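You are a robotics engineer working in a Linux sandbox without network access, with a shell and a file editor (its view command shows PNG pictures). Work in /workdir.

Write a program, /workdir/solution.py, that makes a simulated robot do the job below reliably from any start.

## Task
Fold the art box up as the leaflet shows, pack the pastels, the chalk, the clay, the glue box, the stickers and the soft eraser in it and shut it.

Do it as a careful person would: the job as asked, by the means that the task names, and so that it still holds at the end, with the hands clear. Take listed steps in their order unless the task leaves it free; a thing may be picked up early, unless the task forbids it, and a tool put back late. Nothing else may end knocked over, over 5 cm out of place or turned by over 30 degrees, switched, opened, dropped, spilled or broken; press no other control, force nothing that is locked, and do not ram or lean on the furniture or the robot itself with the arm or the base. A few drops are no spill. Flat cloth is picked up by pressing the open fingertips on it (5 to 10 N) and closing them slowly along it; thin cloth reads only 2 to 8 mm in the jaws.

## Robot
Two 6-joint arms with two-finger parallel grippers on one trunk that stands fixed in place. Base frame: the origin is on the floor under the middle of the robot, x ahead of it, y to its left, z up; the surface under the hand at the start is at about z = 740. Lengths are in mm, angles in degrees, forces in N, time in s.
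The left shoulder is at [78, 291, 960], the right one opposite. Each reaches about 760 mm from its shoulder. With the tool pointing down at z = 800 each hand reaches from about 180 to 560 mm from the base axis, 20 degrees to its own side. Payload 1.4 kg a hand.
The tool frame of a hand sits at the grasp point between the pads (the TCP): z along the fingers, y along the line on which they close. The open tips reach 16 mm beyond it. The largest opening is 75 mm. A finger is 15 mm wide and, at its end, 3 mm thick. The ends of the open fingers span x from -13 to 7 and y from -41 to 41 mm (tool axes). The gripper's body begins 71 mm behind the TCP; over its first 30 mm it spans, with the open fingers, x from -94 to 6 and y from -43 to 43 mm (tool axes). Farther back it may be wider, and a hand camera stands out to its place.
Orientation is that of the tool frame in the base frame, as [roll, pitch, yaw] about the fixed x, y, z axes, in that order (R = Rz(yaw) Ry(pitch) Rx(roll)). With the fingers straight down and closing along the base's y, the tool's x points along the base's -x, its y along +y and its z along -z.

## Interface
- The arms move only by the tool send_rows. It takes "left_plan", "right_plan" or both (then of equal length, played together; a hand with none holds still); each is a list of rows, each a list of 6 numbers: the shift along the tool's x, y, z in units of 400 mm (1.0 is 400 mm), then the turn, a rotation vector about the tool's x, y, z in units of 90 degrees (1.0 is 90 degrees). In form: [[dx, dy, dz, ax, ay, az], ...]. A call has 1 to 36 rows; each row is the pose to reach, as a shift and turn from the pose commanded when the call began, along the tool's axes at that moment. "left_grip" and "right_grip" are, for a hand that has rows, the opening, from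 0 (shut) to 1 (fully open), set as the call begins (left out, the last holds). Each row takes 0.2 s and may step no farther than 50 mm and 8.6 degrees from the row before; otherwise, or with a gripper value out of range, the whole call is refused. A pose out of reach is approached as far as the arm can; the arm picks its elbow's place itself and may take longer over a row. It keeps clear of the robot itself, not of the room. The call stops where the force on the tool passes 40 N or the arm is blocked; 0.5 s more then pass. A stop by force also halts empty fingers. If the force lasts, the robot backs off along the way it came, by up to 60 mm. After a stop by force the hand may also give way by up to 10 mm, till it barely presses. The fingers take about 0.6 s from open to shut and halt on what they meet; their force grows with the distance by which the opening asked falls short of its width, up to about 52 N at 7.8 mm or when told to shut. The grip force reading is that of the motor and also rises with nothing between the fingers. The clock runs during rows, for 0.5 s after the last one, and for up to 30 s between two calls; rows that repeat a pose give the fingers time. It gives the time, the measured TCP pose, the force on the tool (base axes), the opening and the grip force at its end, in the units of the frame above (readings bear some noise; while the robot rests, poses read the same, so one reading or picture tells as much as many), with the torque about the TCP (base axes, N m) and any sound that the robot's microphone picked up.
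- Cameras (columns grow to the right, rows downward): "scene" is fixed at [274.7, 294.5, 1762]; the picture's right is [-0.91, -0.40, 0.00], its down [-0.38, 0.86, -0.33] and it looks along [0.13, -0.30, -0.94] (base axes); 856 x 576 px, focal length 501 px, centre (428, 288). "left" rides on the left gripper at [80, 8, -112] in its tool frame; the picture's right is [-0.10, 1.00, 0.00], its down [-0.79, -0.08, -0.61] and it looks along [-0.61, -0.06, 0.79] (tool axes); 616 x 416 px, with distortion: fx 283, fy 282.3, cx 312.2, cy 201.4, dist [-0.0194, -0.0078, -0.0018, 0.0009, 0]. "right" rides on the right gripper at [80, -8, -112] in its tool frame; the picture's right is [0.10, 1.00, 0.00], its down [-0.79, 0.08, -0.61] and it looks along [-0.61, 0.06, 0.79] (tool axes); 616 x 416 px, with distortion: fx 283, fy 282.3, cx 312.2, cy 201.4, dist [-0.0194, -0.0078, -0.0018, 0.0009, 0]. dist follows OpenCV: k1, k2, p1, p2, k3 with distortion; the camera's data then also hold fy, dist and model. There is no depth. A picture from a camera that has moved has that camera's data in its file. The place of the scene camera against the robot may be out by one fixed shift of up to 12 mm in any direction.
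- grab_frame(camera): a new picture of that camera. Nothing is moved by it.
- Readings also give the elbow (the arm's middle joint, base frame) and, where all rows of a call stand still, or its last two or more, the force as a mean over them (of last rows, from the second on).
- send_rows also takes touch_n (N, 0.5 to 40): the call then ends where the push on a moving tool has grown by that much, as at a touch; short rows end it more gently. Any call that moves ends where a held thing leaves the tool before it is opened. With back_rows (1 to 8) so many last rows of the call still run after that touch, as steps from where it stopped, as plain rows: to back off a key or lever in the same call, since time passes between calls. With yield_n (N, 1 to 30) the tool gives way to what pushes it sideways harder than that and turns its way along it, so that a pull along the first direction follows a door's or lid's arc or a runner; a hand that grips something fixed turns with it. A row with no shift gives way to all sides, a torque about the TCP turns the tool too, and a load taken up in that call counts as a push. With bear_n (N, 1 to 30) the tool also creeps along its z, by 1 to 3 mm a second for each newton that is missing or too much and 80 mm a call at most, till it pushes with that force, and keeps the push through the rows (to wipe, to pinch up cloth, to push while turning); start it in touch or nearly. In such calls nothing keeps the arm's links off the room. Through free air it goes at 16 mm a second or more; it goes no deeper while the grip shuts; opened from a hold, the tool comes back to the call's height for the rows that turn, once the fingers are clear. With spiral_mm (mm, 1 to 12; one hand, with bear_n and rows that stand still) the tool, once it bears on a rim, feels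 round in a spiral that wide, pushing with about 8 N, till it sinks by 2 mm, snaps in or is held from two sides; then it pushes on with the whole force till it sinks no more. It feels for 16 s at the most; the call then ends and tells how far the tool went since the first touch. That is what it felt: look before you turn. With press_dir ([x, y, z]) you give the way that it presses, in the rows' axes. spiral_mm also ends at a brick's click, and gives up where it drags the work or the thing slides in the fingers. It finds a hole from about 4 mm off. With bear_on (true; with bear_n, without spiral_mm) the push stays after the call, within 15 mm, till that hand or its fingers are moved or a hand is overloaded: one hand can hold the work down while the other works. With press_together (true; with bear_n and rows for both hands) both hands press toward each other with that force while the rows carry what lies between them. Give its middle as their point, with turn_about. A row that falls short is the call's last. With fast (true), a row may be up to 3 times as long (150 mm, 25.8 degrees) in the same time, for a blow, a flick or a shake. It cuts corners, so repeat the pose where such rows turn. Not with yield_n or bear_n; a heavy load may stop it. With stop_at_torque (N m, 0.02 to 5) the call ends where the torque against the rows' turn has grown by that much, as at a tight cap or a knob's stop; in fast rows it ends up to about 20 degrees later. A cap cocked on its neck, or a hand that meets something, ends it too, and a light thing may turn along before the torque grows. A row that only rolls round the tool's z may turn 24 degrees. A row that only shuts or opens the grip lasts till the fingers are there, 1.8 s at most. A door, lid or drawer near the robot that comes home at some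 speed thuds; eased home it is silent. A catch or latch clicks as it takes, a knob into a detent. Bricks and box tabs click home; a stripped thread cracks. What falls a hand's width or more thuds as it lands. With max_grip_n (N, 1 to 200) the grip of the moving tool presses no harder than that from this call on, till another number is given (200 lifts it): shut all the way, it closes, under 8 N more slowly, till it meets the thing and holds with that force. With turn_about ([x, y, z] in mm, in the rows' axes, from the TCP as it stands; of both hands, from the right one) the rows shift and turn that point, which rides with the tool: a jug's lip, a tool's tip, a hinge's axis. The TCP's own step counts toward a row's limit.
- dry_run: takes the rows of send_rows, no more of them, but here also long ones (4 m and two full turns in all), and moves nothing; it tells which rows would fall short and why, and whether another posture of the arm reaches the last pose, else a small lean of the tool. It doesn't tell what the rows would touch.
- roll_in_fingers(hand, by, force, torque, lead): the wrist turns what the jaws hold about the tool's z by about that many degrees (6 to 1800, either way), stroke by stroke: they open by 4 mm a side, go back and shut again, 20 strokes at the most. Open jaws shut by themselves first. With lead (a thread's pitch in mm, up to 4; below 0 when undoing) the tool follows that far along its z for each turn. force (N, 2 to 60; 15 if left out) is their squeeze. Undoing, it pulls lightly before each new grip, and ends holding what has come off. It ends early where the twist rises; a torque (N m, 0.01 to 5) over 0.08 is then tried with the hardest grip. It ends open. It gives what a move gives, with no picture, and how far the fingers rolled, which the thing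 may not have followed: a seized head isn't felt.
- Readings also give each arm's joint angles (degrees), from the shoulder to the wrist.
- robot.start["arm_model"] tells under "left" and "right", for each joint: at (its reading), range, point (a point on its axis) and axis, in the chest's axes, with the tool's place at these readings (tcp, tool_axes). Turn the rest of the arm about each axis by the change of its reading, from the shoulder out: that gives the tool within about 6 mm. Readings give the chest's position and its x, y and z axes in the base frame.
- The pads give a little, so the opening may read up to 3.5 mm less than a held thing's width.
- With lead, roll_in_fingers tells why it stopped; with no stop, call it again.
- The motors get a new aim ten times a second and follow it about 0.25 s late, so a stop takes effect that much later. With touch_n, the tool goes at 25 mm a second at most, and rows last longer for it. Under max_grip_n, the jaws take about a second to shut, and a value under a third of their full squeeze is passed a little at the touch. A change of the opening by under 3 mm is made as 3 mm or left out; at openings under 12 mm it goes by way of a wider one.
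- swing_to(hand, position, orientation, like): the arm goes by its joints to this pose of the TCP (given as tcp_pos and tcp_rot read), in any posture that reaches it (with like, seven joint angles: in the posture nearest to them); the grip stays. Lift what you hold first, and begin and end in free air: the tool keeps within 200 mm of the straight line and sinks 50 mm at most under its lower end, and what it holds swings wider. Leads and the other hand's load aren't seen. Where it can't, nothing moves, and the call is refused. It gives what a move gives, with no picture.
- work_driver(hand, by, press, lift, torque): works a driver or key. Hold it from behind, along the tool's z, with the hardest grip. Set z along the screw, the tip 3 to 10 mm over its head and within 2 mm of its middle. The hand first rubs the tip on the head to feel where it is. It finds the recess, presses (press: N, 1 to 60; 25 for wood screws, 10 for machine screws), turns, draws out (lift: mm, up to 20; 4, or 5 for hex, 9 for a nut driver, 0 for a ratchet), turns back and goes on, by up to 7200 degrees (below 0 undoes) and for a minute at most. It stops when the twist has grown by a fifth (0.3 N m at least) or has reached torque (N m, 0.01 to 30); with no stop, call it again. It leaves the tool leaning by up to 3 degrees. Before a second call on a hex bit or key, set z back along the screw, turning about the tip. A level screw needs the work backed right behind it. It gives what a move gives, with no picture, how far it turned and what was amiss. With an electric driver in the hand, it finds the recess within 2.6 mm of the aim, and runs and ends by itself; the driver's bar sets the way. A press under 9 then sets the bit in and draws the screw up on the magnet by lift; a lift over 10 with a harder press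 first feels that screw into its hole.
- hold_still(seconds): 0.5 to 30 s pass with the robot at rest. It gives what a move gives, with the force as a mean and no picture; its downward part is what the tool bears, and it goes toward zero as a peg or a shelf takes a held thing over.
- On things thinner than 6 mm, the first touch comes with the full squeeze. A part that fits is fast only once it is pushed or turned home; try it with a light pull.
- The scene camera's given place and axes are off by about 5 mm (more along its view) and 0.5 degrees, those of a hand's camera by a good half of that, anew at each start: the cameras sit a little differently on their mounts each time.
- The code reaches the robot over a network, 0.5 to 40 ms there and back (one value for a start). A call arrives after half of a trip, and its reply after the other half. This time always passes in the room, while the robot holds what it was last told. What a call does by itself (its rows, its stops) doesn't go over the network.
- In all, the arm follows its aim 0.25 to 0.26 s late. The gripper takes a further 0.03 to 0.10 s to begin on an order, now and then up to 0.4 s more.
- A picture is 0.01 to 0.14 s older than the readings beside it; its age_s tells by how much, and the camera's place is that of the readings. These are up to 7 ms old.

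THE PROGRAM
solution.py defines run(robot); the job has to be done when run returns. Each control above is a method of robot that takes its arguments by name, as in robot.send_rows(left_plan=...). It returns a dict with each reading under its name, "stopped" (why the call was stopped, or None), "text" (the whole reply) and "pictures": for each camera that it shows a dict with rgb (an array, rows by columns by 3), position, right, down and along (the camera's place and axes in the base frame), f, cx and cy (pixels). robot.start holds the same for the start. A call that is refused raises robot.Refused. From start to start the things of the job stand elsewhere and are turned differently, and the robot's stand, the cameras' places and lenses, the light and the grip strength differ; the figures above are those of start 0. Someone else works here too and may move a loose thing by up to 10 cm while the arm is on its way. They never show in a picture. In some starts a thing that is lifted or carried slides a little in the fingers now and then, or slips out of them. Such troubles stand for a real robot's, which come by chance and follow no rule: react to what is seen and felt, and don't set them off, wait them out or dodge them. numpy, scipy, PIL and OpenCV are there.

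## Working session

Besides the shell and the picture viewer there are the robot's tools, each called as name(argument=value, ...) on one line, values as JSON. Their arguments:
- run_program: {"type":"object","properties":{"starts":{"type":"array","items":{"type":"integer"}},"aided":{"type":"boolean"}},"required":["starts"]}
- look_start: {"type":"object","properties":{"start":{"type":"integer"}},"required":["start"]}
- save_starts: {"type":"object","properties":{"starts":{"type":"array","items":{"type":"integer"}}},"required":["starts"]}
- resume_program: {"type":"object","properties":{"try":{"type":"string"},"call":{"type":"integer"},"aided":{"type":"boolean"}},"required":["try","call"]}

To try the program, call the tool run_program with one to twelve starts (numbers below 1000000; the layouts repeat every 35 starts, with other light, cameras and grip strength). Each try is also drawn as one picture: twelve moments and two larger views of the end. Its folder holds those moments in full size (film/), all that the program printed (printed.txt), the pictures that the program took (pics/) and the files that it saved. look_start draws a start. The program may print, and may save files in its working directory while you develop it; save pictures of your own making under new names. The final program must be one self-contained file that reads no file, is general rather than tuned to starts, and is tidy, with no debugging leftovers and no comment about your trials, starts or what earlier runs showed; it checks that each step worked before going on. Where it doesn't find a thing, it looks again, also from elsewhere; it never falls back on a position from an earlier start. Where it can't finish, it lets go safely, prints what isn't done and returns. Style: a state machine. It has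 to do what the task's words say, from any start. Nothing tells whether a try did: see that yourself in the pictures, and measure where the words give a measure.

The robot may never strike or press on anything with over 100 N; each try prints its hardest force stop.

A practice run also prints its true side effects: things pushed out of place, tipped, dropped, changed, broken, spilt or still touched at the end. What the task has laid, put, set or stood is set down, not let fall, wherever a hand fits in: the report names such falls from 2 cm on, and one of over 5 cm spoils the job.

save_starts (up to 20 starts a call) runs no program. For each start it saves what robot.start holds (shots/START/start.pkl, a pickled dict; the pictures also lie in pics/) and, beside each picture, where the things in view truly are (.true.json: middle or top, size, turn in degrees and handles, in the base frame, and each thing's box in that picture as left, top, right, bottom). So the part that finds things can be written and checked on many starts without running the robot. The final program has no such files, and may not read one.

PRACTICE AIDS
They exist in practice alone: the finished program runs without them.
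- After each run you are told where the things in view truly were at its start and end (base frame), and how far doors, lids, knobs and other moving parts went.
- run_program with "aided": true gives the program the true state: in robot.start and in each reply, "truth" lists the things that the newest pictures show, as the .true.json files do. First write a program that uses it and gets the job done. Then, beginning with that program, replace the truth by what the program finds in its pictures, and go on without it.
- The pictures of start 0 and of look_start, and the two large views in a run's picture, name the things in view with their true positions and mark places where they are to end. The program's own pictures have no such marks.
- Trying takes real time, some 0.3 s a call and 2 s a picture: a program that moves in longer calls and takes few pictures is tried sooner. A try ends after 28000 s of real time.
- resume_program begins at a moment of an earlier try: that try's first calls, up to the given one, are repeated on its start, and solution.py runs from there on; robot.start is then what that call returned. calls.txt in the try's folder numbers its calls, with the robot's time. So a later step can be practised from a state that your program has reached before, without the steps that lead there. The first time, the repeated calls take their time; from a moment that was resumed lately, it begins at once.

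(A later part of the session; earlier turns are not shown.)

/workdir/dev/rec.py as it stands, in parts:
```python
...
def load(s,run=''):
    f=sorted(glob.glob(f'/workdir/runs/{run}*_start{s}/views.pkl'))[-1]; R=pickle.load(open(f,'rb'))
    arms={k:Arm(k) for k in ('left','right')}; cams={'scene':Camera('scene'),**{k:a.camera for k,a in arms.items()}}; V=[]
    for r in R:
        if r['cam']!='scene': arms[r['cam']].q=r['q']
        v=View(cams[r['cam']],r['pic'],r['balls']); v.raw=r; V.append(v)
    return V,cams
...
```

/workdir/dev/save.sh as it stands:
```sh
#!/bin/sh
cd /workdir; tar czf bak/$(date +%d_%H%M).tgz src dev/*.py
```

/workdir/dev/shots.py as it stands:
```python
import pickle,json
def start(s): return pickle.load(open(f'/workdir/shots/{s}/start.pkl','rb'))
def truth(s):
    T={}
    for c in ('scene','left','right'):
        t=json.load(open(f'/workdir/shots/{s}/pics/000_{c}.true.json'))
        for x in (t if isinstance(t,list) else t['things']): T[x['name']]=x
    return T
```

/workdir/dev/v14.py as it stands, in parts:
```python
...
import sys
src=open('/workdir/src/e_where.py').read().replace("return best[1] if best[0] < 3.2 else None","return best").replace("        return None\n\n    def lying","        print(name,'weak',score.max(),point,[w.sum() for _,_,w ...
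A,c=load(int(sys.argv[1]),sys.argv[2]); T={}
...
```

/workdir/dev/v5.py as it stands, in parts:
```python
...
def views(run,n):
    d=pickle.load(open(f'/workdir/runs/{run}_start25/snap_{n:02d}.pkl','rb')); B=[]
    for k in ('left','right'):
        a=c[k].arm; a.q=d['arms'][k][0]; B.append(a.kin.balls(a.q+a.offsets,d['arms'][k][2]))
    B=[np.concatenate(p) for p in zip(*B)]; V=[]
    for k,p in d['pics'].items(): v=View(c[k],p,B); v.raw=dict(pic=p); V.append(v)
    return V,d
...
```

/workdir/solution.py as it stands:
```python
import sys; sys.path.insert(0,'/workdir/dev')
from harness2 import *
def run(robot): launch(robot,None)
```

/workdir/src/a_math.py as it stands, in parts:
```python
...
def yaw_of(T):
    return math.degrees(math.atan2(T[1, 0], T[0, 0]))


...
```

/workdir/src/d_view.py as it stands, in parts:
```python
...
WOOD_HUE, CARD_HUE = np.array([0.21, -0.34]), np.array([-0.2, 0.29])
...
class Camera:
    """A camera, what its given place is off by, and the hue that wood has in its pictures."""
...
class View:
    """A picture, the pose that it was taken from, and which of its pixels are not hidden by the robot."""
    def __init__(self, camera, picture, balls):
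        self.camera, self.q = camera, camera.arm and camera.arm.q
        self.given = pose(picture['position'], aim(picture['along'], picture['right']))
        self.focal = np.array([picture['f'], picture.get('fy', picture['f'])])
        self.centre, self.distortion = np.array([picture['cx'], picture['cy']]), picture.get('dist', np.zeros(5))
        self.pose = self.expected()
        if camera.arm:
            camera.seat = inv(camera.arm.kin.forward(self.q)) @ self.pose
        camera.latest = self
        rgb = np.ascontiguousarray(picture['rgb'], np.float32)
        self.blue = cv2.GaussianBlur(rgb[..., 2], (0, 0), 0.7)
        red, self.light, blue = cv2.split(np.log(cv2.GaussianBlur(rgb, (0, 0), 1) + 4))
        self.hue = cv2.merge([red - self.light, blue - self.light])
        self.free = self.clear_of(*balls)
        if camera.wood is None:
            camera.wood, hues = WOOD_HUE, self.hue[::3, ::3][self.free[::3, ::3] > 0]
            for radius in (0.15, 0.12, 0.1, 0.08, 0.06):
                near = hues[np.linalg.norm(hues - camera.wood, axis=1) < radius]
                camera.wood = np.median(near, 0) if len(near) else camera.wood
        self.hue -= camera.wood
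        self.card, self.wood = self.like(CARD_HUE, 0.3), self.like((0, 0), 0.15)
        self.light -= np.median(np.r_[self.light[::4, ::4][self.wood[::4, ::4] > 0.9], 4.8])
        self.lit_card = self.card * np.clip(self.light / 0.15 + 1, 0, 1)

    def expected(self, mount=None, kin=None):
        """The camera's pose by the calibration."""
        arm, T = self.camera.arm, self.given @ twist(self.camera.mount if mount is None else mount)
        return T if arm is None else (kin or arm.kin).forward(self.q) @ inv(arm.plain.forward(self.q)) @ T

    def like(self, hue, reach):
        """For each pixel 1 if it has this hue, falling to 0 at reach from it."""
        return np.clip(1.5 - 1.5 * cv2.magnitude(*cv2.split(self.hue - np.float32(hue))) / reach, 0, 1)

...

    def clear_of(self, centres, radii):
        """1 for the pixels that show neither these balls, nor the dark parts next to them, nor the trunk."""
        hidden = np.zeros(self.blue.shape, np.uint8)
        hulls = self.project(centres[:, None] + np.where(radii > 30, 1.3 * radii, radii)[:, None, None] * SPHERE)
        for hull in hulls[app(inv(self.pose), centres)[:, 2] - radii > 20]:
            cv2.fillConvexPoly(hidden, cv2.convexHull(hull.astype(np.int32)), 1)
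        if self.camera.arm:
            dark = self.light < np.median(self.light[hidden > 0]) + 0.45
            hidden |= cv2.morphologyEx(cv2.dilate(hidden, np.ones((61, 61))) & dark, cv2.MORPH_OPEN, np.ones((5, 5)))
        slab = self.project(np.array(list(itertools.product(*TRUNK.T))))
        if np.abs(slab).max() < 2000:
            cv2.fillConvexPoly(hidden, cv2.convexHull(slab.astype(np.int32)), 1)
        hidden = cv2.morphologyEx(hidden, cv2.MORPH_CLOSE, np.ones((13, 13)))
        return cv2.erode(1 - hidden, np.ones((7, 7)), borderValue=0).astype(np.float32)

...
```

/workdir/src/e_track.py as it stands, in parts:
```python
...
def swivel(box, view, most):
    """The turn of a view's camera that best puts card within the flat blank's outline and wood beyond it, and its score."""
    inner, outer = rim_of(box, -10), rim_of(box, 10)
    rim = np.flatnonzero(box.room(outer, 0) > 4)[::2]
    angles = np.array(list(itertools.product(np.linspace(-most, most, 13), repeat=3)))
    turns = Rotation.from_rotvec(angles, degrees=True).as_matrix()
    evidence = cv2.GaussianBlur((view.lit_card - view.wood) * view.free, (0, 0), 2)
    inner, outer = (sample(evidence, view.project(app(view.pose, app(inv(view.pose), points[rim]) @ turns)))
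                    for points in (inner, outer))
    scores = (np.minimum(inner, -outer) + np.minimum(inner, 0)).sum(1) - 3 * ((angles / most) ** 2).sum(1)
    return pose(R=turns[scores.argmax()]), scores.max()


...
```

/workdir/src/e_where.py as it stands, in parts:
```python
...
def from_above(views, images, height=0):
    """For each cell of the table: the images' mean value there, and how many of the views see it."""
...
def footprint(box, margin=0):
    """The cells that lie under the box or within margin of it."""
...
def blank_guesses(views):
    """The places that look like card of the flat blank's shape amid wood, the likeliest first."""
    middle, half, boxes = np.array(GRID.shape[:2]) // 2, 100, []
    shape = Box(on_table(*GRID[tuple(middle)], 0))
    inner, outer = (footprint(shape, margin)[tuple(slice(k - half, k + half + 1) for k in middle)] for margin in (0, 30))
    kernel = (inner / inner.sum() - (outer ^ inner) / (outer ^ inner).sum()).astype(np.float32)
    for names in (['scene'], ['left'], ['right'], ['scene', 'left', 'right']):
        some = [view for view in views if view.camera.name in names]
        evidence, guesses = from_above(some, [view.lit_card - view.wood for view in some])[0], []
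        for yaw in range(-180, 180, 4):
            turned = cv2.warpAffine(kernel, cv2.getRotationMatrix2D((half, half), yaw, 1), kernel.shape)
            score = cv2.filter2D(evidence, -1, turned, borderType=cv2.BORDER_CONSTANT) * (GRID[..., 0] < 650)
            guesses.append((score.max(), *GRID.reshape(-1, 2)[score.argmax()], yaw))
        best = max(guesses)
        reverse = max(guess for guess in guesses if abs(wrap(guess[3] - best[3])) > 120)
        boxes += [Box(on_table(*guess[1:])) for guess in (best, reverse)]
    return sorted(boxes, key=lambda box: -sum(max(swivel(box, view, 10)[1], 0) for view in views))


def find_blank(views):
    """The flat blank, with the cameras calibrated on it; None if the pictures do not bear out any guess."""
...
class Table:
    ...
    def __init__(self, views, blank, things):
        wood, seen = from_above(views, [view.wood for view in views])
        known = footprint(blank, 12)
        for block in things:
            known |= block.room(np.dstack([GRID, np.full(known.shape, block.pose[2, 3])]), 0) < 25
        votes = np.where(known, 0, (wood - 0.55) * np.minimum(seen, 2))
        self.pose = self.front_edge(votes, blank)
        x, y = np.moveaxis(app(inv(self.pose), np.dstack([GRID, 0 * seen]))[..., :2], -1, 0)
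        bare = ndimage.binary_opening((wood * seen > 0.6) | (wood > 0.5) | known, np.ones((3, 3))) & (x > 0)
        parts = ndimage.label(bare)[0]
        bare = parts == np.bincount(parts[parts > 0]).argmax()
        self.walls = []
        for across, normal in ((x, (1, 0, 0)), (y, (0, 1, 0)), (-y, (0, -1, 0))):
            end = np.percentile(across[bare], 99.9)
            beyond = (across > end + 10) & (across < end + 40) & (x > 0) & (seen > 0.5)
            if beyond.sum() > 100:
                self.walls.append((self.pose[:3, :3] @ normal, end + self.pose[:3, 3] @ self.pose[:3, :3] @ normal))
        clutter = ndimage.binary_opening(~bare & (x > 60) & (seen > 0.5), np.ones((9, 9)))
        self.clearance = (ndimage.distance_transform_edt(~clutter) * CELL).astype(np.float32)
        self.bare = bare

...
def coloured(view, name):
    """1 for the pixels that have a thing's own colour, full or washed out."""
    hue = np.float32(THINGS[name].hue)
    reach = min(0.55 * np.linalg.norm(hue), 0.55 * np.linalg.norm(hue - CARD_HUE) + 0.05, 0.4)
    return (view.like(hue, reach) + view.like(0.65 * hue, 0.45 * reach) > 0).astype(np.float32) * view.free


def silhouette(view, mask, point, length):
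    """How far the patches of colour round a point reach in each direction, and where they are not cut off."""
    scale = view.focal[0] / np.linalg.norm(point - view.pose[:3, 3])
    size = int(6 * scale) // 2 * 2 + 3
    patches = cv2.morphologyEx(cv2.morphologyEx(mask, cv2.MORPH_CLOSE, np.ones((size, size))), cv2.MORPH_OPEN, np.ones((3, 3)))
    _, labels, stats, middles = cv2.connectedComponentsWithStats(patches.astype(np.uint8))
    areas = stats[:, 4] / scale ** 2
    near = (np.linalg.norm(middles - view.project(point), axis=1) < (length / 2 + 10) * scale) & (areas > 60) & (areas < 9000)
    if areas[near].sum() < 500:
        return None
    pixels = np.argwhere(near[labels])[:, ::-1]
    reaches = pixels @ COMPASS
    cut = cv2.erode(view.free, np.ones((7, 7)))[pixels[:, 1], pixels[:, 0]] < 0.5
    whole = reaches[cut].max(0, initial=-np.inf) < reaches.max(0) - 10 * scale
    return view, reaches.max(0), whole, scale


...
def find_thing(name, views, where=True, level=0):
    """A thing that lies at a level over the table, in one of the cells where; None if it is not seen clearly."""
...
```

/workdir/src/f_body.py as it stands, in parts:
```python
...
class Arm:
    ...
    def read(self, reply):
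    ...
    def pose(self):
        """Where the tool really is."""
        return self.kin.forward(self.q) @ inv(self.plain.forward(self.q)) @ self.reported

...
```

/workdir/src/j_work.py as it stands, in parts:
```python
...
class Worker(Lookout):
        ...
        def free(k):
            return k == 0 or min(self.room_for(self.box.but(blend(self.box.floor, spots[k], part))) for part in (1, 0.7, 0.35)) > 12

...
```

View /workdir/runs/057_start1/film.png

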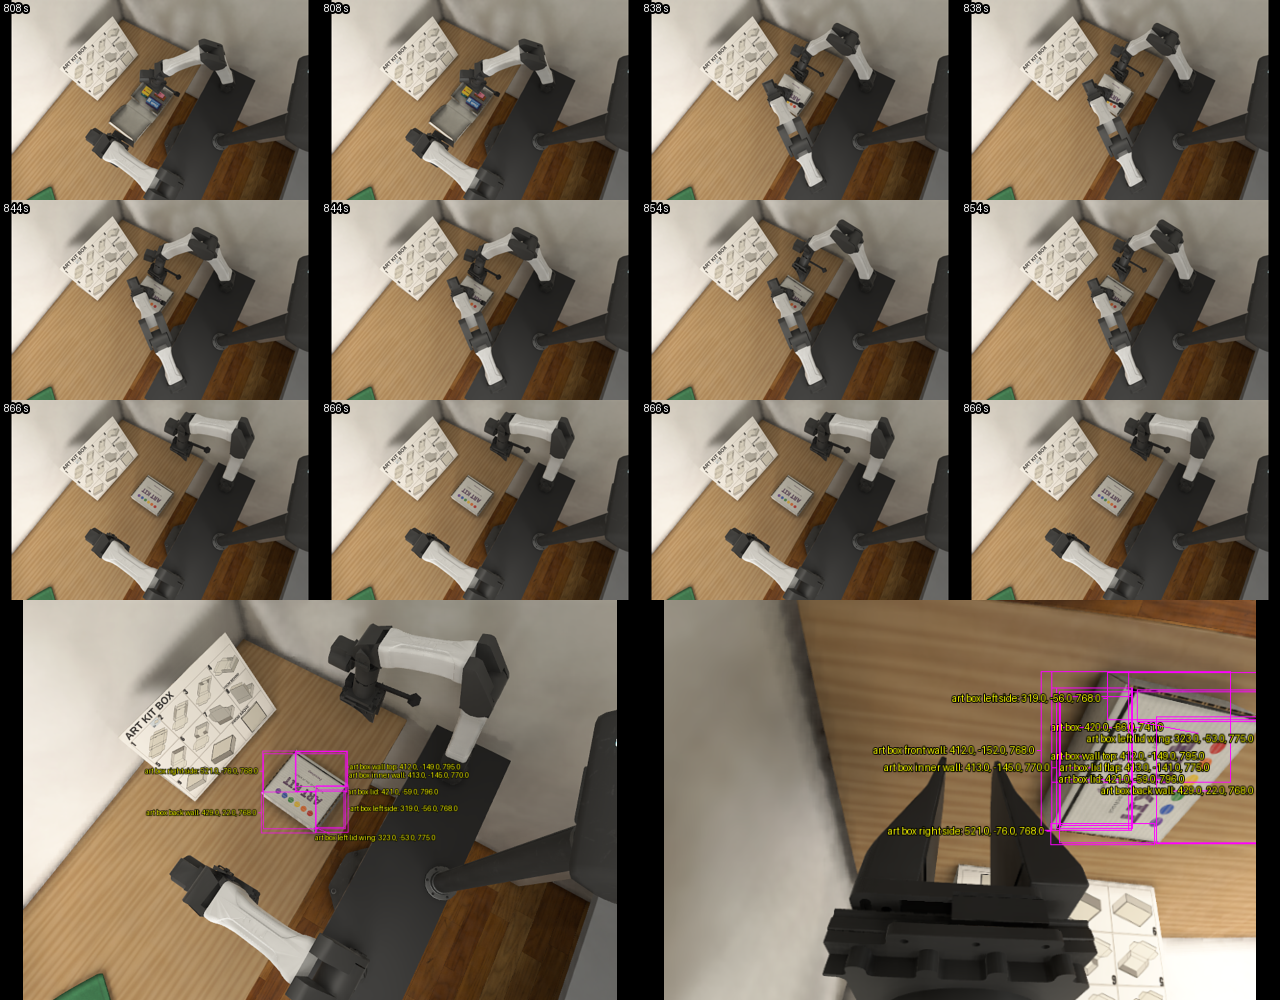

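```bash
cd /workdir; sh dev/save.sh; grep -n -i -E "drag|slide" dev/*.py | cut -c1-220 | head -30; cat /tmp/all1.txt | cut -c1-260; python3 - <<'E'
import sys; sys.path.insert(0,'dev')
from mk2 import *
for n in range(35):
    d=pickle.load(open(f'/tmp/fake/{n}.pkl','rb')); b=d['box']; t=d['table']
    print(n,d['mirror'],b.floor[:2,3].round(),round(yaw_of(b.floor)),'edge',t.pose[:2,3].round(),round(yaw_of(t.pose)),[(w[:2].round(1).tolist(),round(e)) for w,e in t.walls],[tuple(d['blocks'][k].pose[:2,3].round().astype(int).tolist()) for k in THINGS if k in d['blocks']])
E
```

```text
0 (46s) [plan_work] work 1.9 [415. -44.] -20 ['chalk'] 0 left [6] CLOSE left -2 [-244.   470.5    1.6] [front_ears] plan 12 [front_ears] plan -24 [front_ears] plan 12 [back_ears] plan 13 [back_ears] plan 7 (array([395., -30.]), 10) [raise_lid] plan 7 (array([4
1 (58s) [plan_work] work 11.8 [415. -76.] -20 [] 0 left [7] [front_ears] plan 12 [front_ears] plan -27 [front_ears] plan 12 [back_ears] plan 13 [back_ears] plan 6 (array([345., -80.]), 2) [raise_lid] plan 9 [fold_wings] plan 11 (array([345., -80.]), -22) [fold
2 (56s) [plan_work] work 9.5 [ 400. -140.] -15 [] 0 right [6, 6] [front_ears] plan 12 [front_ears] plan -35 [front_ears] plan 12 [back_ears] plan 13 [back_ears] plan 7 (array([345., -80.]), 2) [raise_lid] plan 9 [fold_wings] plan 11 (array([345., -80.]), -22) 
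3 (63s) [plan_work] work 4.6 [400. -28.] -15 ['chalk'] 0 right [7] CLOSE left -2 [294.9 410.3   1.6] [front_ears] plan 12 [front_ears] plan -26 [front_ears] plan 12 [back_ears] plan 13 [back_ears] plan 7 (array([395., -30.]), 10) [raise_lid] plan 6 (array([370
4 (3s) [plan_work] FAIL there is no room to fold the box 0 721
5 (59s) [plan_work] work 5.4 [385. -44.] -10 ['soft eraser'] 0 left [7, 7] CLOSE left -18 [-131.9 -219.4    5.5] CLOSE left -24 [-131.9 -219.4   45.5] CLOSE left -2 [-25.3 430.8   5.5] [carry_blank] CLOSE left -3 [-140.4   38.5   60.3] [front_ears] plan 12 [fr
6 (60s) [plan_work] work 10.4 [400. -76.] -20 [] 0 right [-5] [front_ears] plan 12 [front_ears] plan -24 [front_ears] plan 12 [back_ears] plan 13 [back_ears] plan 5 (array([ 345., -130.]), 10) [raise_lid] plan 5 (array([ 445., -130.]), -6) [fold_wings] plan 16
7 (3s) [plan_work] FAIL there is no room to fold the box 0 992
8 (59s) [plan_work] work 9.3 [400. -60.] -15 [] 0 right [7] [front_ears] plan 12 [front_ears] plan -30 [front_ears] plan 12 [back_ears] plan 13 [back_ears] plan 7 (array([345., -55.]), 2) [raise_lid] plan 6 (array([345., -80.]), 2) [fold_wings] plan 11 (array(
9 (3s) [plan_work] FAIL there is no room to fold the box 1 925
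10 (3s) [plan_work] FAIL there is no room to fold the box 0 1752
11 (42s) [plan_work] work 9.0 [415. -76.] -20 [] 30 left [7] [front_ears] plan 12 [front_ears] plan -27 [front_ears] plan 12 [back_ears] plan 13 [back_ears] plan 6 (array([420., -80.]), 18) [raise_lid] plan 5 (array([ 445., -130.]), -6) [fold_wings] plan 16 [f
12 (55s) [plan_work] work 8.3 [400. -92.] -15 [] 0 right [7] [front_ears] plan 12 [front_ears] plan -32 [front_ears] plan 12 [back_ears] plan 13 [back_ears] plan 7 (array([345., -80.]), 2) [raise_lid] plan 9 [fold_wings] plan 11 (array([345., -80.]), -22) [fol
13 (42s) [plan_work] work 8.0 [ 400. -108.] -10 [] 0 right [5, -1] [front_ears] plan 12 [front_ears] plan -37 [front_ears] plan 12 [back_ears] plan 13 [back_ears] plan 7 (array([ 395., -105.]), 18) [raise_lid] plan 5 (array([ 445., -130.]), -6) [fold_wings] pl
14 (54s) [plan_work] work 11.2 [385. -44.] -10 [] 0 left [7, 6] [carry_blank] CLOSE left -3 [-140.4   38.5   60.3] [front_ears] plan 12 [front_ears] plan -32 [front_ears] plan 12 [back_ears] plan 9 (array([395., -55.]), -14) [back_ears] plan 7 (array([345., -5
15 (52s) [plan_work] work 4.4 [385. -76.] -10 ['clay'] 0 left [7, 6] CLOSE left -2 [-14.  443.6   3.1] [carry_blank] CLOSE left -3 [-140.4   38.5   60.3] [front_ears] plan 12 [front_ears] plan -32 [front_ears] plan 12 [back_ears] plan 9 (array([395., -80.]), -
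16 (3s) [plan_work] work 4.9 [ 400. -140.] -15 ['soft eraser'] 0 right [7] FAIL the soft eraser cannot be moved to a better place
17 (53s) [plan_work] work 9.4 [400. -60.] -15 [] 0 right [7] [front_ears] plan 12 [front_ears] plan -30 [front_ears] plan 12 [back_ears] plan 13 [back_ears] plan 7 (array([345., -55.]), 2) [raise_lid] plan 10 [fold_wings] plan 11 (array([345., -55.]), -22) [fo
18 (48s) [plan_work] work 11.4 [385.   4.] -15 [] 0 left [7, 7] [front_ears] plan 9 [front_ears] plan -24 [front_ears] plan 12 [back_ears] plan 13 [back_ears] plan 8 (array([370.,  -5.]), 2) [raise_lid] plan 6 (array([370., -55.]), 2) [fold_wings] plan 11 (arr
19 (3s) [plan_work] FAIL there is no room to fold the box 1 925
20 (53s) [plan_work] work 11.4 [ 385. -124.] -20 [] 0 left [7] [front_ears] plan 12 [front_ears] plan -30 [front_ears] plan 12 [back_ears] plan 13 [back_ears] plan 7 (array([345., -80.]), 2) [raise_lid] plan 9 [fold_wings] plan 11 (array([345., -80.]), -22) [f
21 (55s) [plan_work] work 9.0 [430. -60.] -30 [] 0 right [0] [front_ears] plan 10 [front_ears] plan -21 [front_ears] plan 12 [back_ears] plan 9 [back_ears] plan 2 (array([ 420., -155.]), 26) [raise_lid] plan 5 (array([ 445., -130.]), -6) [fold_wings] plan 16 [
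22 (55s) [plan_work] work 4.8 [400. -92.] -20 ['clay'] 0 right [-1] CLOSE left -2 [323.8 413.2   3.1] [front_ears] plan 12 [front_ears] plan -27 [front_ears] plan 12 [back_ears] plan 13 [back_ears] plan 7 (array([345., -80.]), 2) [raise_lid] plan 9 [fold_wings
23 (54s) [plan_work] work 5.6 [ 400. -108.] -10 ['soft eraser'] 0 left [-1, -4] CLOSE right -2 [-115.6 -304.     3.2] [front_ears] plan 12 [front_ears] plan -37 [front_ears] plan 12 [back_ears] plan 13 [back_ears] plan 8 (array([345., -80.]), 2) [raise_lid] pl
24 (3s) [plan_work] FAIL there is no room to fold the box 0 180
25 (56s) [plan_work] work 5.5 [ 400. -108.] -10 ['stickers'] 0 left [5, 1] CLOSE right -2 [-148.2 -329.8    1.6] [front_ears] plan 12 [front_ears] plan -37 [front_ears] plan 12 [back_ears] plan 13 [back_ears] plan 7 (array([ 370., -105.]), 10) [raise_lid] plan
26 (53s) [plan_work] work 11.6 [385. -92.] -10 [] 0 left [6, 6] [carry_blank] CLOSE left -3 [-140.4   38.5   60.3] [front_ears] plan 12 [front_ears] plan -32 [front_ears] plan 12 [back_ears] plan 9 (array([ 395., -105.]), -14) [back_ears] plan 7 (array([345., 
27 (55s) [plan_work] work 11.7 [ 385. -124.] -20 [] 0 left [7] [front_ears] plan 12 [front_ears] plan -30 [front_ears] plan 12 [back_ears] plan 13 [back_ears] plan 7 (array([ 370., -105.]), 10) [raise_lid] plan 6 (array([ 445., -130.]), -6) [fold_wings] plan 1
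28 (4s) [plan_work] work 3.4 [ 460. -124.] -30 ['soft eraser'] 0 right [2] rake soft eraser [ 474. -297.] [ 376. -316.] CLOSE right -6 [-225.5 -140.    54. ] FAIL the soft eraser cannot be moved to a better place
29 (43s) [plan_work] work 7.7 [400. -92.] -10 [] 0 right [7] [front_ears] plan 12 [front_ears] plan -34 [front_ears] plan 12 [back_ears] plan 13 [back_ears] plan 7 (array([395., -80.]), 18) [raise_lid] plan 5 (array([ 445., -130.]), -6) [fold_wings] plan 16 [f
30 (54s) [plan_work] work 9.7 [430. -28.] -25 [] 0 right [6, 0] [front_ears] plan 9 [front_ears] plan -24 [front_ears] plan 12 [back_ears] plan 13 [back_ears] plan 6 (array([370.,  -5.]), 2) [raise_lid] plan 5 (array([ 470., -105.]), -6) [fold_wings] plan 16 [
31 (3s) [plan_work] FAIL there is no room to fold the box 1 925
32 (58s) [plan_work] work 3.8 [400. -44.] -20 ['stickers'] 0 right [7] CLOSE right -2 [ -73.7 -383.3    3.1] [front_ears] plan 11 [front_ears] plan -24 [front_ears] plan 12 [back_ears] plan 13 [back_ears] plan 7 (array([370.,  -5.]), 2) [raise_lid] plan 6 (arr
33 (27s) [plan_work] work 1.2 [ 400. -108.] -10 [] 30 right [5] [front_ears] plan 12 [front_ears] plan -37 [front_ears] plan 12 [back_ears] plan 13 [back_ears] plan 5 (array([445., -80.]), 26) [raise_lid] plan 3 (array([445., -80.]), 10) [fold_wings] plan 11 (
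34 (34s) [plan_work] work -4.6 [430. -44.] -25 ['glue box'] 60 right [6] CLOSE left -2 [119.9 432.7  11.2] [front_ears] plan 9 [front_ears] plan -24 [front_ears] plan 12 [back_ears] plan 13 [back_ears] plan 5 (array([445., -55.]), 26) [raise_lid] plan 5 (array
0 1 [523. -47.] -22 edge [305.   0.] 0 [([0.0, -1.0], 472)] [(557, 374), (397, -404), (399, -304), (407, 266), (367, 392), (659, -300)]
1 1 [451. -93.] -18 edge [255.   0.] 0 [([0.0, 1.0], 800), ([0.0, -1.0], 476)] [(402, 380), (311, -371), (406, -365), (520, 353), (404, 477), (561, -368)]
2 1 [399. -88.] 6 edge [255.   0.] 0 [([0.0, 1.0], 736), ([0.0, -1.0], 520)] [(450, 363), (565, -395), (347, -390), (532, 271), (630, 369), (431, -406)]
3 1 [386. -65.] 33 edge [205.   0.] 0 [([0.0, 1.0], 788), ([0.0, -1.0], 472)] [(287, 365), (523, -315), (295, -345), (549, 138), (525, 376), (560, -407)]
4 1 [ 420. -366.] -38 edge [ 264. -253.] -36 [([0.8, -0.6], 964), ([0.6, 0.8], 822), ([-0.6, -0.8], 445)] [(653, 64), (88, -512), (216, -611), (702, -84), (505, 8), (337, -622)]
5 1 [386. -16.] 12 edge [205.   0.] 0 [([0.0, -1.0], 424)] [(308, 534), (357, -349), (542, -322), (392, 419), (587, 338), (304, -258)]
6 1 [364. -77.] -25 edge [205.   0.] 0 [([0.0, -1.0], 472)] [(409, 345), (327, -342), (458, -423), (275, 279), (665, 237), (491, -295)]
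7 1 [ 358. -341.] -66 edge [ 229. -223.] -42 [([0.7, -0.7], 987), ([-0.7, -0.7], 407)] [(771, -144), (379, -687), (67, -482), (713, 35), (643, -70), (321, -582)]
8 -1 [410.  90.] 28 edge [205.   0.] 0 [([0.0, 1.0], 576), ([0.0, -1.0], 664)] [(650, -228), (653, 434), (511, 399), (373, -310), (471, -400), (573, 313)]
9 1 [484. -66.] -26 edge [305.   0.] 0 [([0.0, -1.0], 476)] [(411, 366), (431, -383), (698, -311), (622, 353), (399, 245), (597, -404)]
10 1 [ 413. -158.] 36 edge [205.   0.] 0 [([0.0, 1.0], 796), ([0.0, -1.0], 580)] [(297, 263), (354, -446), (443, -480), (615, 295), (410, 275), (526, -393)]
11 1 [ 510. -111.] -23 edge [305.   0.] 0 [([0.0, 1.0], 760), ([0.0, -1.0], 472)] [(383, 380), (399, -425), (594, -390), (523, 324), (714, 280), (737, -361)]
12 1 [472. -49.] 26 edge [255.   0.] 0 [([0.0, 1.0], 760), ([0.0, -1.0], 472)] [(367, 434), (669, -236), (702, -348), (509, 328), (672, 400), (531, -335)]
13 1 [ 450. -109.] 5 edge [305.   0.] 0 [([0.0, 1.0], 768), ([0.0, -1.0], 524)] [(441, 440), (431, -386), (711, -451), (491, 299), (621, 215), (645, -360)]
14 1 [403.  -8.] 13 edge [255.   0.] 0 [([0.0, -1.0], 472)] [(376, 423), (393, -315), (608, -388), (529, 366), (485, 473), (532, -308)]
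15 1 [398. -75.] 10 edge [255.   0.] 0 [([0.0, 1.0], 768), ([0.0, -1.0], 472)] [(432, 431), (322, -381), (505, -386), (446, 319), (551, 182), (516, -298)]
16 1 [ 413. -116.] 26 edge [255.   0.] 0 [([0.0, -1.0], 524)] [(370, 312), (652, -415), (485, -396), (500, 343), (652, 404), (301, -321)]
17 1 [388. -19.] 33 edge [205.   0.] 0 [([0.0, -1.0], 476)] [(285, 435), (310, -338), (481, -402), (553, 328), (459, 424), (403, -310)]
18 1 [391.  58.] 0 edge [255.   0.] 0 [([0.0, -1.0], 424)] [(464, 501), (668, -281), (513, -237), (658, 325), (620, 460), (329, -288)]
19 1 [ 503. -105.] -13 edge [305.   0.] 0 [([0.0, -1.0], 576)] [(371, 359), (514, -483), (756, -469), (490, 315), (389, 228), (618, -385)]
20 1 [ 421. -136.] -25 edge [255.   0.] 0 [([0.0, -1.0], 524)] [(622, 241), (300, -379), (565, -382), (446, 326), (467, 427), (365, -464)]
21 1 [ 521. -101.] 13 edge [255.   0.] 0 [([0.0, -1.0], 528)] [(505, 368), (631, -330), (392, -435), (744, 279), (345, 253), (316, -442)]
22 1 [367. -99.] 20 edge [205.   0.] 0 [([0.0, 1.0], 664), ([0.0, -1.0], 576)] [(367, 368), (310, -465), (540, -366), (525, 301), (529, 175), (444, -350)]
23 1 [ 450. -146.] -5 edge [255.   0.] 0 [([0.0, -1.0], 528)] [(320, 320), (484, -450), (621, -453), (648, 294), (432, 372), (311, -321)]
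24 1 [ 503. -173.] -14 edge [355.   0.] 0 [([0.0, -1.0], 576)] [(449, 272), (444, -465), (687, -364), (554, 245), (717, 295), (741, -478)]
25 1 [ 461. -111.] -1 edge [255.   0.] 0 [([0.0, 1.0], 776), ([0.0, -1.0], 524)] [(312, 308), (413, -396), (310, -307), (594, 296), (423, 337), (554, -418)]
26 1 [413. -97.] 5 edge [205.   0.] 0 [([0.0, -1.0], 476)] [(298, 365), (300, -426), (551, -339), (516, 477), (406, 323), (462, -436)]
27 1 [ 442. -141.] -20 edge [255.   0.] 0 [([0.0, 1.0], 804), ([0.0, -1.0], 528)] [(545, 348), (338, -437), (428, -464), (389, 285), (651, 312), (694, -342)]
28 1 [542. -69.] 32 edge [305.   0.] 0 [([0.0, 1.0], 800), ([0.0, -1.0], 476)] [(424, 344), (368, -396), (523, -392), (527, 341), (458, 469), (474, -297)]
29 1 [463. -37.] 22 edge [305.   0.] 0 [([0.0, -1.0], 472)] [(392, 411), (420, -359), (533, -353), (503, 341), (614, 285), (644, -244)]
30 -1 [480. -93.] 0 edge [255.   0.] 0 [([0.0, 1.0], 528)] [(323, -320), (331, 416), (627, 324), (426, -375), (690, -363), (475, 385)]
31 1 [499. -80.] -20 edge [305.   0.] 0 [([0.0, 1.0], 776), ([0.0, -1.0], 476)] [(372, 261), (371, -305), (537, -365), (472, 391), (684, 344), (463, -440)]
32 1 [430.  37.] 26 edge [255.   0.] 0 [([0.0, -1.0], 424)] [(370, 458), (372, -308), (313, -214), (594, 517), (584, 346), (454, -322)]
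33 1 [ 446. -127.] 5 edge [355.   0.] 0 [([0.0, 1.0], 660), ([0.0, -1.0], 572)] [(627, 258), (328, -363), (618, -516), (398, 320), (621, 105), (505, -418)]
34 1 [525.  17.] 25 edge [355.   0.] 0 [([0.0, -1.0], 424)] [(571, 425), (441, -227), (672, -303), (699, 429), (635, 314), (430, -304)]
```

```bash
cd /workdir/dev; cat > /tmp/mem.py <<'E'
import sys; sys.path.insert(0,'/workdir/dev')
import resource
rss=lambda:resource.getrusage(resource.RUSAGE_SELF).ru_maxrss//1024
from mk2 import *
print('import',rss())
raw=pickle.load(open('/workdir/runs/046_start1/views.pkl','rb'))
arms={s:Arm(s) for s in ('left','right')}; cams={'scene':Camera('scene'),**{s:a.camera for s,a in arms.items()}}
V=[]
for r in raw:
    if r['cam']!='scene': arms[r['cam']].q=r['q']
    V.append(View(cams[r['cam']],r['pic'],r['balls']))
print(len(V),'views',rss())
t=time.process_time(); b=find_blank(V[:14]); print(b.floor[:2,3],rss(),time.process_time()-t)
f={n:find_thing(n,V,~footprint(b)) for n in THINGS}; print(rss(),time.process_time()-t)
E
python3 /tmp/mem.py; cat /workdir/runs/046_start1/log.txt | grep ==; cat /sys/fs/cgroup/memory.max 2>/dev/null
```

```text
import 96
24 views 354
[449.7 -88.6] 393 14.678936656000001
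393 17.089289368
== plan_work at call 48, 85 s, cpu 30.6
== hook_side at call 48, 85 s, cpu 5.8
== carry_blank at call 64, 140 s, cpu 0.4
== raise_sides at call 72, 156 s, cpu 0.5
== raise_sides at call 84, 195 s, cpu 0.6
== raise_sides at call 92, 213 s, cpu 0.6
== front_ears at call 92, 213 s, cpu 0.0
== front_ears at call 104, 234 s, cpu 0.7
== front_ears at call 115, 252 s, cpu 0.7
== front_ears at call 126, 275 s, cpu 0.7
== raise_front at call 126, 275 s, cpu 0.0
== roll_front at call 144, 301 s, cpu 1.9
== lock_front at call 153, 317 s, cpu 0.1
== back_ears at call 161, 334 s, cpu 0.7
== back_ears at call 174, 355 s, cpu 0.6
== back_ears at call 188, 378 s, cpu 0.9
== raise_lid at call 188, 378 s, cpu 0.0
== fold_wings at call 207, 407 s, cpu 2.3
== fold_wings at call 223, 445 s, cpu 14.0
== fold_wings at call 239, 486 s, cpu 15.2
== fold_wings at call 255, 517 s, cpu 6.4
== fold_flap at call 255, 517 s, cpu 0.0
== pack at call 271, 557 s, cpu 15.6
```

```bash
cd /workdir; free -m; python3 - <<'E'
p='src/d_view.py'; s=open(p).read()
a=s.index("        red, self.light, blue = cv2.split"); b=s.index("    def expected(self")
s=s[:a]+'''        red, light, blue = cv2.split(np.log(cv2.GaussianBlur(rgb, (0, 0), 1) + 4))
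        hue = cv2.merge([red - light, blue - light])
        self.free = self.clear_of(*balls, light)
        if camera.wood is None:
            camera.wood, hues = WOOD_HUE, hue[::3, ::3][self.free[::3, ::3] > 0]
            for radius in (0.15, 0.12, 0.1, 0.08, 0.06):
                near = hues[np.linalg.norm(hues - camera.wood, axis=1) < radius]
                camera.wood = np.median(near, 0) if len(near) else camera.wood
        self.hue = (hue - camera.wood).astype(np.float16)
        self.card, wood = self.like(CARD_HUE, 0.3), self.like((0, 0), 0.15)
        light -= np.median(np.r_[light[::4, ::4][wood[::4, ::4] > 0.9], 4.8])
        self.blank = (self.card * np.clip(light / 0.15 + 1, 0, 1) - wood).astype(np.float16)  # 1 on lit card, -1 on wood

'''+s[b:]
s=s.replace("def clear_of(self, centres, radii):","def clear_of(self, centres, radii, light):").replace("dark = self.light < np.median(self.light[hidden > 0]) + 0.45","dark = light < np.median(light[hidden > 0]) + 0.45")
open(p,'w').write(s)
p='src/e_track.py'; s=open(p).read()
s=s.replace("(view.lit_card - view.wood) * view.free","view.blank * view.free"); open(p,'w').write(s)
p='src/e_where.py'; s=open(p).read()
s=s.replace("[view.lit_card - view.wood for view in some]","[view.blank for view in some]").replace("from_above(views, [view.wood for view in views])","from_above(views, (view.like((0, 0), 0.15) for view in views))")
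s=s.replace("(view.like(hue, reach) + view.like(0.65 * hue, 0.45 * reach) > 0).astype(np.float32) * view.free","((view.like(hue, reach) + view.like(0.65 * hue, 0.45 * reach)) * view.free > 0).astype(np.uint8)")
s=s.replace("cv2.connectedComponentsWithStats(patches.astype(np.uint8))","cv2.connectedComponentsWithStats(patches)")
open(p,'w').write(s)
E
grep -n -E "\.wood|lit_card|\.light" src/*.py; python3 /tmp/mem.py
```

```text
               total        used        free      shared  buff/cache   available
Mem:            3984         364        2448          13        1402        3620
Swap:              0           0           0
src/d_view.py:35:        self.name, self.arm, self.mount, self.wood = name, arm, np.zeros(6), None
src/d_view.py:57:        if camera.wood is None:
src/d_view.py:58:            camera.wood, hues = WOOD_HUE, hue[::3, ::3][self.free[::3, ::3] > 0]
src/d_view.py:60:                near = hues[np.linalg.norm(hues - camera.wood, axis=1) < radius]
src/d_view.py:61:                camera.wood = np.median(near, 0) if len(near) else camera.wood
src/d_view.py:62:        self.hue = (hue - camera.wood).astype(np.float16)
import 96
24 views 264
[449.7 -88.6] 299 15.156736213
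299 17.723252917
```

run_program(starts=[0,2,3,5,6,13,14,18,22,25,30,32], aided=true)

```text
start 0: the program ran to its end; ended at 788 s after 455 calls; force stops 0; side effects: art box inner is still touched; art box lid is still touched; art box flap is still touched; picture: runs/058_start0/film.png
truly, at the start (base frame, mm): art box middle [523.0, -47.0, 741.0], turned -22.0 degrees; pastels middle [557.0, 374.0, 748.0], turned -116.0 degrees; art box inside top [524.0, -46.0, 743.0], turned -22.0 degrees; chalk middle [407.0, 266.0, 750.0], turned -54.0 degrees; clay middle [367.0, 392.0, 749.0], turned 12.0 degrees; glue box middle [397.0, -404.0, 750.0], turned 89.0 degrees; stickers middle [399.0, -304.0, 750.0], turned -73.0 degrees; soft eraser middle [659.0, -300.0, 748.0], turned -97.0 degrees; art box left front ear middle [363.0, -105.0, 741.0], turned to -0.0 degrees (shut 90.0, open 0.0); art box inner wall middle [460.0, -208.0, 741.0], turned to -0.0 degrees (shut 90.0, open 0.0); art box wall top middle [471.0, -180.0, 741.0], turned to -0.0 degrees (shut 90.0, open 0.0); art box front wall middle [482.0, -153.0, 741.0], turned to -0.0 degrees (shut 90.0, open 0.0); art box left side middle [404.0, 0.0, 741.0], turned to 0.0 degrees (shut 90.0, open 0.0); art box left back ear middle [446.0, 104.0, 741.0], turned to 0.0 degrees (shut 90.0, open 0.0); art box right front ear middle [601.0, -199.0, 741.0], turned to -0.0 degrees (shut 90.0, open 0.0); art box left lid wing middle [497.0, 205.0, 741.0], turned to 0.0 degrees (shut 90.0, open 0.0)
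truly, at the end (base frame, mm): art box middle [474.0, -64.0, 741.0], turned -7.0 degrees; pastels middle [438.0, -26.0, 751.0], turned 174.0 degrees; chalk middle [436.0, -24.0, 770.0], turned 174.0 degrees; clay middle [430.0, -92.0, 752.0], turned -7.0 degrees; glue box middle [519.0, -76.0, 753.0], turned -97.0 degrees; stickers middle [517.0, -77.0, 773.0], turned 84.0 degrees; soft eraser middle [441.0, -99.0, 769.0], turned -10.0 degrees; art box wall top middle [464.0, -147.0, 795.0], turned to 81.0 degrees (shut 90.0, open 0.0); art box lid middle [475.0, -50.0, 833.0], turned to 61.8 degrees (shut 90.0, open 0.0); art box front wall middle [463.0, -150.0, 768.0], turned to 89.5 degrees (shut 90.0, open 0.0); art box inner wall middle [464.0, -143.0, 769.0], turned to 98.1 degrees (shut 90.0, open 0.0); art box lid flap middle [465.0, -133.0, 852.0], turned to 85.4 degrees (shut 90.0, open 0.0); art box left lid wing middle [377.0, -51.0, 816.0], turned to 88.3 degrees (shut 90.0, open 0.0); art box back wall middle [484.0, 22.0, 768.0], turned to 90.5 degrees (shut 90.0, open 0.0); art box left side middle [373.0, -52.0, 768.0], turned to 89.3 degrees (shut 90.0, open 0.0); art box left back ear middle [412.0, 27.0, 768.0], turned to 90.1 degrees (shut 90.0, open 0.0)
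truly, parts that move: art box left front ear turns from 90 (shut) to 0 (open) degrees: -0 at the start, -77.7 to 157 on the way, 89.6 at the end; art box inner wall turns from 90 (shut) to 0 (open) degrees: -0 at the start, -0 to 120 on the way, 98.1 at the end; art box wall top turns from 90 (shut) to 0 (open) degrees: -0 at the start, -0 to 97.4 on the way, 81 at the end; art box front wall turns from 90 (shut) to 0 (open) degrees: -0 at the start, -0 to 90.5 on the way, 89.5 at the end; art box left side turns from 90 (shut) to 0 (open) degrees: 0 at the start, 0 to 161 on the way, 89.3 at the end; art box left back ear turns from 90 (shut) to 0 (open) degrees: 0 at the start, -77.6 to 172 on the way, 90.1 at the end; art box right front ear turns from 90 (shut) to 0 (open) degrees: -0 at the start, -76.5 to 154.1 on the way, 89.6 at the end; art box left lid wing turns from 90 (shut) to 0 (open) degrees: 0 at the start, 0 to 150.2 on the way, 88.3 at the end

start 2: the program ran to its end; ended at 786 s after 441 calls; force stops 0; side effects: none; picture: runs/058_start2/film.png
truly, at the start (base frame, mm): art box middle [399.0, -88.0, 741.0], turned 6.0 degrees; pastels middle [450.0, 363.0, 748.0], turned -93.0 degrees; art box inside top [399.0, -86.0, 743.0], turned 6.0 degrees; chalk middle [532.0, 271.0, 750.0], turned -74.0 degrees; clay middle [630.0, 369.0, 749.0], turned -69.0 degrees; glue box middle [565.0, -395.0, 750.0], turned -17.0 degrees; stickers middle [347.0, -390.0, 750.0], turned 85.0 degrees; soft eraser middle [431.0, -406.0, 748.0], turned -134.0 degrees; art box left side middle [272.0, -102.0, 741.0], turned to 0.0 degrees (shut 90.0, open 0.0); art box left front ear middle [284.0, -214.0, 741.0], turned to -0.0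 degrees (shut 90.0, open 0.0); art box front wall middle [411.0, -200.0, 741.0], turned to -0.0 degrees (shut 90.0, open 0.0); art box wall top middle [415.0, -230.0, 741.0], turned to -0.0 degrees (shut 90.0, open 0.0); art box left back ear middle [259.0, 10.0, 741.0], turned to 0.0 degrees (shut 90.0, open 0.0); art box inner wall middle [418.0, -259.0, 741.0], turned to -0.0 degrees (shut 90.0, open 0.0); art box back wall middle [387.0, 25.0, 741.0], turned to -0.0 degrees (shut 90.0, open 0.0); art box lid flap middle [363.0, 235.0, 741.0], turned to 0.0 degrees (shut 90.0, open 0.0)
truly, at the end (base frame, mm): art box middle [395.0, -137.0, 741.0], turned -14.0 degrees; art box wall top middle [374.0, -218.0, 795.0], turned to 82.2 degrees (shut 90.0, open 0.0); art box front wall middle [373.0, -221.0, 768.0], turned to 89.5 degrees (shut 90.0, open 0.0); art box inner wall middle [375.0, -214.0, 769.0], turned to 96.9 degrees (shut 90.0, open 0.0); art box lid flap middle [376.0, -210.0, 766.0], turned to 85.4 degrees (shut 90.0, open 0.0); art box lid middle [396.0, -130.0, 791.0], turned to 94.4 degrees (shut 90.0, open 0.0); art box left side middle [296.0, -112.0, 768.0], turned to 90.2 degrees (shut 90.0, open 0.0); art box left lid wing middle [301.0, -109.0, 771.0], turned to 88.1 degrees (shut 90.0, open 0.0); art box right side middle [493.0, -162.0, 768.0], turned to 89.7 degrees (shut 90.0, open 0.0); art box left back ear middle [345.0, -38.0, 768.0], turned to 89.5 degrees (shut 90.0, open 0.0); art box back wall middle [416.0, -52.0, 768.0], turned to 87.7 degrees (shut 90.0, open 0.0)
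truly, parts that move: art box left side turns from 90 (shut) to 0 (open) degrees: 0 at the start, 0 to 160.9 on the way, 90.2 at the end; art box left front ear turns from 90 (shut) to 0 (open) degrees: -0 at the start, -77.4 to 156.8 on the way, 89.6 at the end; art box front wall turns from 90 (shut) to 0 (open) degrees: -0 at the start, -0 to 90.5 on the way, 89.5 at the end; art box wall top turns from 90 (shut) to 0 (open) degrees: -0 at the start, -0 to 97.4 on the way, 82.2 at the end; art box left back ear turns from 90 (shut) to 0 (open) degrees: 0 at the start, -77.4 to 172 on the way, 89.5 at the end; art box inner wall turns from 90 (shut) to 0 (open) degrees: -0 at the start, -0 to 119.9 on the way, 96.9 at the end; art box back wall turns from 90 (shut) to 0 (open) degrees: -0 at the start, -2.2 to 90.5 on the way, 87.7 at the end; art box lid flap turns from 90 (shut) to 0 (open) degrees: 0 at the start, -1.4 to 148.5 on the way, 85.4 at the end

start 3: the program ran to its end; ended at 184 s after 95 calls; force stops 0; side effects: art box is still touched; picture: runs/058_start3/film.png
truly, at the start (base frame, mm): art box middle [386.0, -65.0, 741.0], turned 33.0 degrees; pastels middle [287.0, 365.0, 748.0], turned -161.0 degrees; art box inside top [385.0, -63.0, 743.0], turned 33.0 degrees; chalk middle [549.0, 138.0, 750.0], turned 64.0 degrees; clay middle [525.0, 376.0, 749.0], turned 152.0 degrees; glue box middle [523.0, -315.0, 750.0], turned -30.0 degrees; stickers middle [295.0, -345.0, 750.0], turned -108.0 degrees; soft eraser middle [560.0, -407.0, 748.0], turned -45.0 degrees; art box left front ear middle [340.0, -229.0, 741.0], turned to -0.0 degrees (shut 90.0, open 0.0); art box left side middle [278.0, -134.0,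 741.0], turned to 0.0 degrees (shut 90.0, open 0.0); art box front wall middle [448.0, -160.0, 741.0], turned to -0.0 degrees (shut 90.0, open 0.0); art box wall top middle [464.0, -185.0, 741.0], turned to -0.0 degrees (shut 90.0, open 0.0); art box inner wall middle [480.0, -210.0, 741.0], turned to -0.0 degrees (shut 90.0, open 0.0); art box left back ear middle [218.0, -40.0, 741.0], turned to 0.0 degrees (shut 90.0, open 0.0); art box back wall middle [325.0, 30.0, 741.0], turned to -0.0 degrees (shut 90.0, open 0.0); art box right front ear middle [555.0, -90.0, 741.0], turned to -0.0 degrees (shut 90.0, open 0.0)
truly, at the end (base frame, mm): art box middle [413.0, -30.0, 741.0], turned -15.0 degrees; pastels middle [287.0, 365.0, 748.0], turned -161.0 degrees; art box inside top [414.0, -28.0, 743.0], turned -15.0 degrees; chalk middle [405.0, 418.0, 750.0], turned 90.0 degrees; clay middle [525.0, 376.0, 749.0], turned 152.0 degrees; glue box middle [523.0, -315.0, 750.0], turned -30.0 degrees; stickers middle [295.0, -345.0, 750.0], turned -108.0 degrees; soft eraser middle [560.0, -407.0, 748.0], turned -45.0 degrees; art box back wall middle [443.0, 79.0, 742.0], turned to 0.8 degrees (shut 90.0, open 0.0); art box left back ear middle [332.0, 109.0, 764.0], turned to -0.1 degrees (shut 90.0, open 0.0); art box right back ear middle [566.0, 45.0, 743.0], turned to 1.3 degrees (shut 90.0, open 0.0); art box lid middle [472.0, 183.0, 744.0], turned to 0.6 degrees (shut 90.0, open 0.0); art box left side middle [302.0, 0.0, 764.0], turned to 58.1 degrees (shut 90.0, open 0.0); art box right side middle [537.0, -64.0, 742.0], turned to 1.2 degrees (shut 90.0, open 0.0); art box front wall middle [383.0, -139.0, 742.0], turned to 0.0 degrees (shut 90.0, open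 0.0); art box wall top middle [376.0, -168.0, 742.0], turned to -0.0 degrees (shut 90.0, open 0.0)
truly, parts that move: art box left front ear turns from 90 (shut) to 0 (open) degrees: -0 at the start, -0 to -0 on the way, -0 at the end; art box left side turns from 90 (shut) to 0 (open) degrees: 0 at the start, 0 to 116.1 on the way, 58.1 at the end; art box front wall turns from 90 (shut) to 0 (open) degrees: -0 at the start, -0 to 0.1 on the way, 0 at the end; art box wall top turns from 90 (shut) to 0 (open) degrees: -0 at the start, -0 to -0 on the way, -0 at the end; art box inner wall turns from 90 (shut) to 0 (open) degrees: -0 at the start, -0 to -0 on the way, -0 at the end; art box left back ear turns from 90 (shut) to 0 (open) degrees: 0 at the start, -0.1 to 0 on the way, -0.1 at the end; art box back wall turns from 90 (shut) to 0 (open) degrees: -0 at the start, -2.1 to 3.9 on the way, 0.8 at the end; art box right front ear turns from 90 (shut) to 0 (open) degrees: -0 at the start, -0 to -0 on the way, 0 at the end

start 5: the program ran to its end; ended at 131 s after 74 calls; force stops 0; side effects: art box right side is still touched; picture: runs/058_start5/film.png
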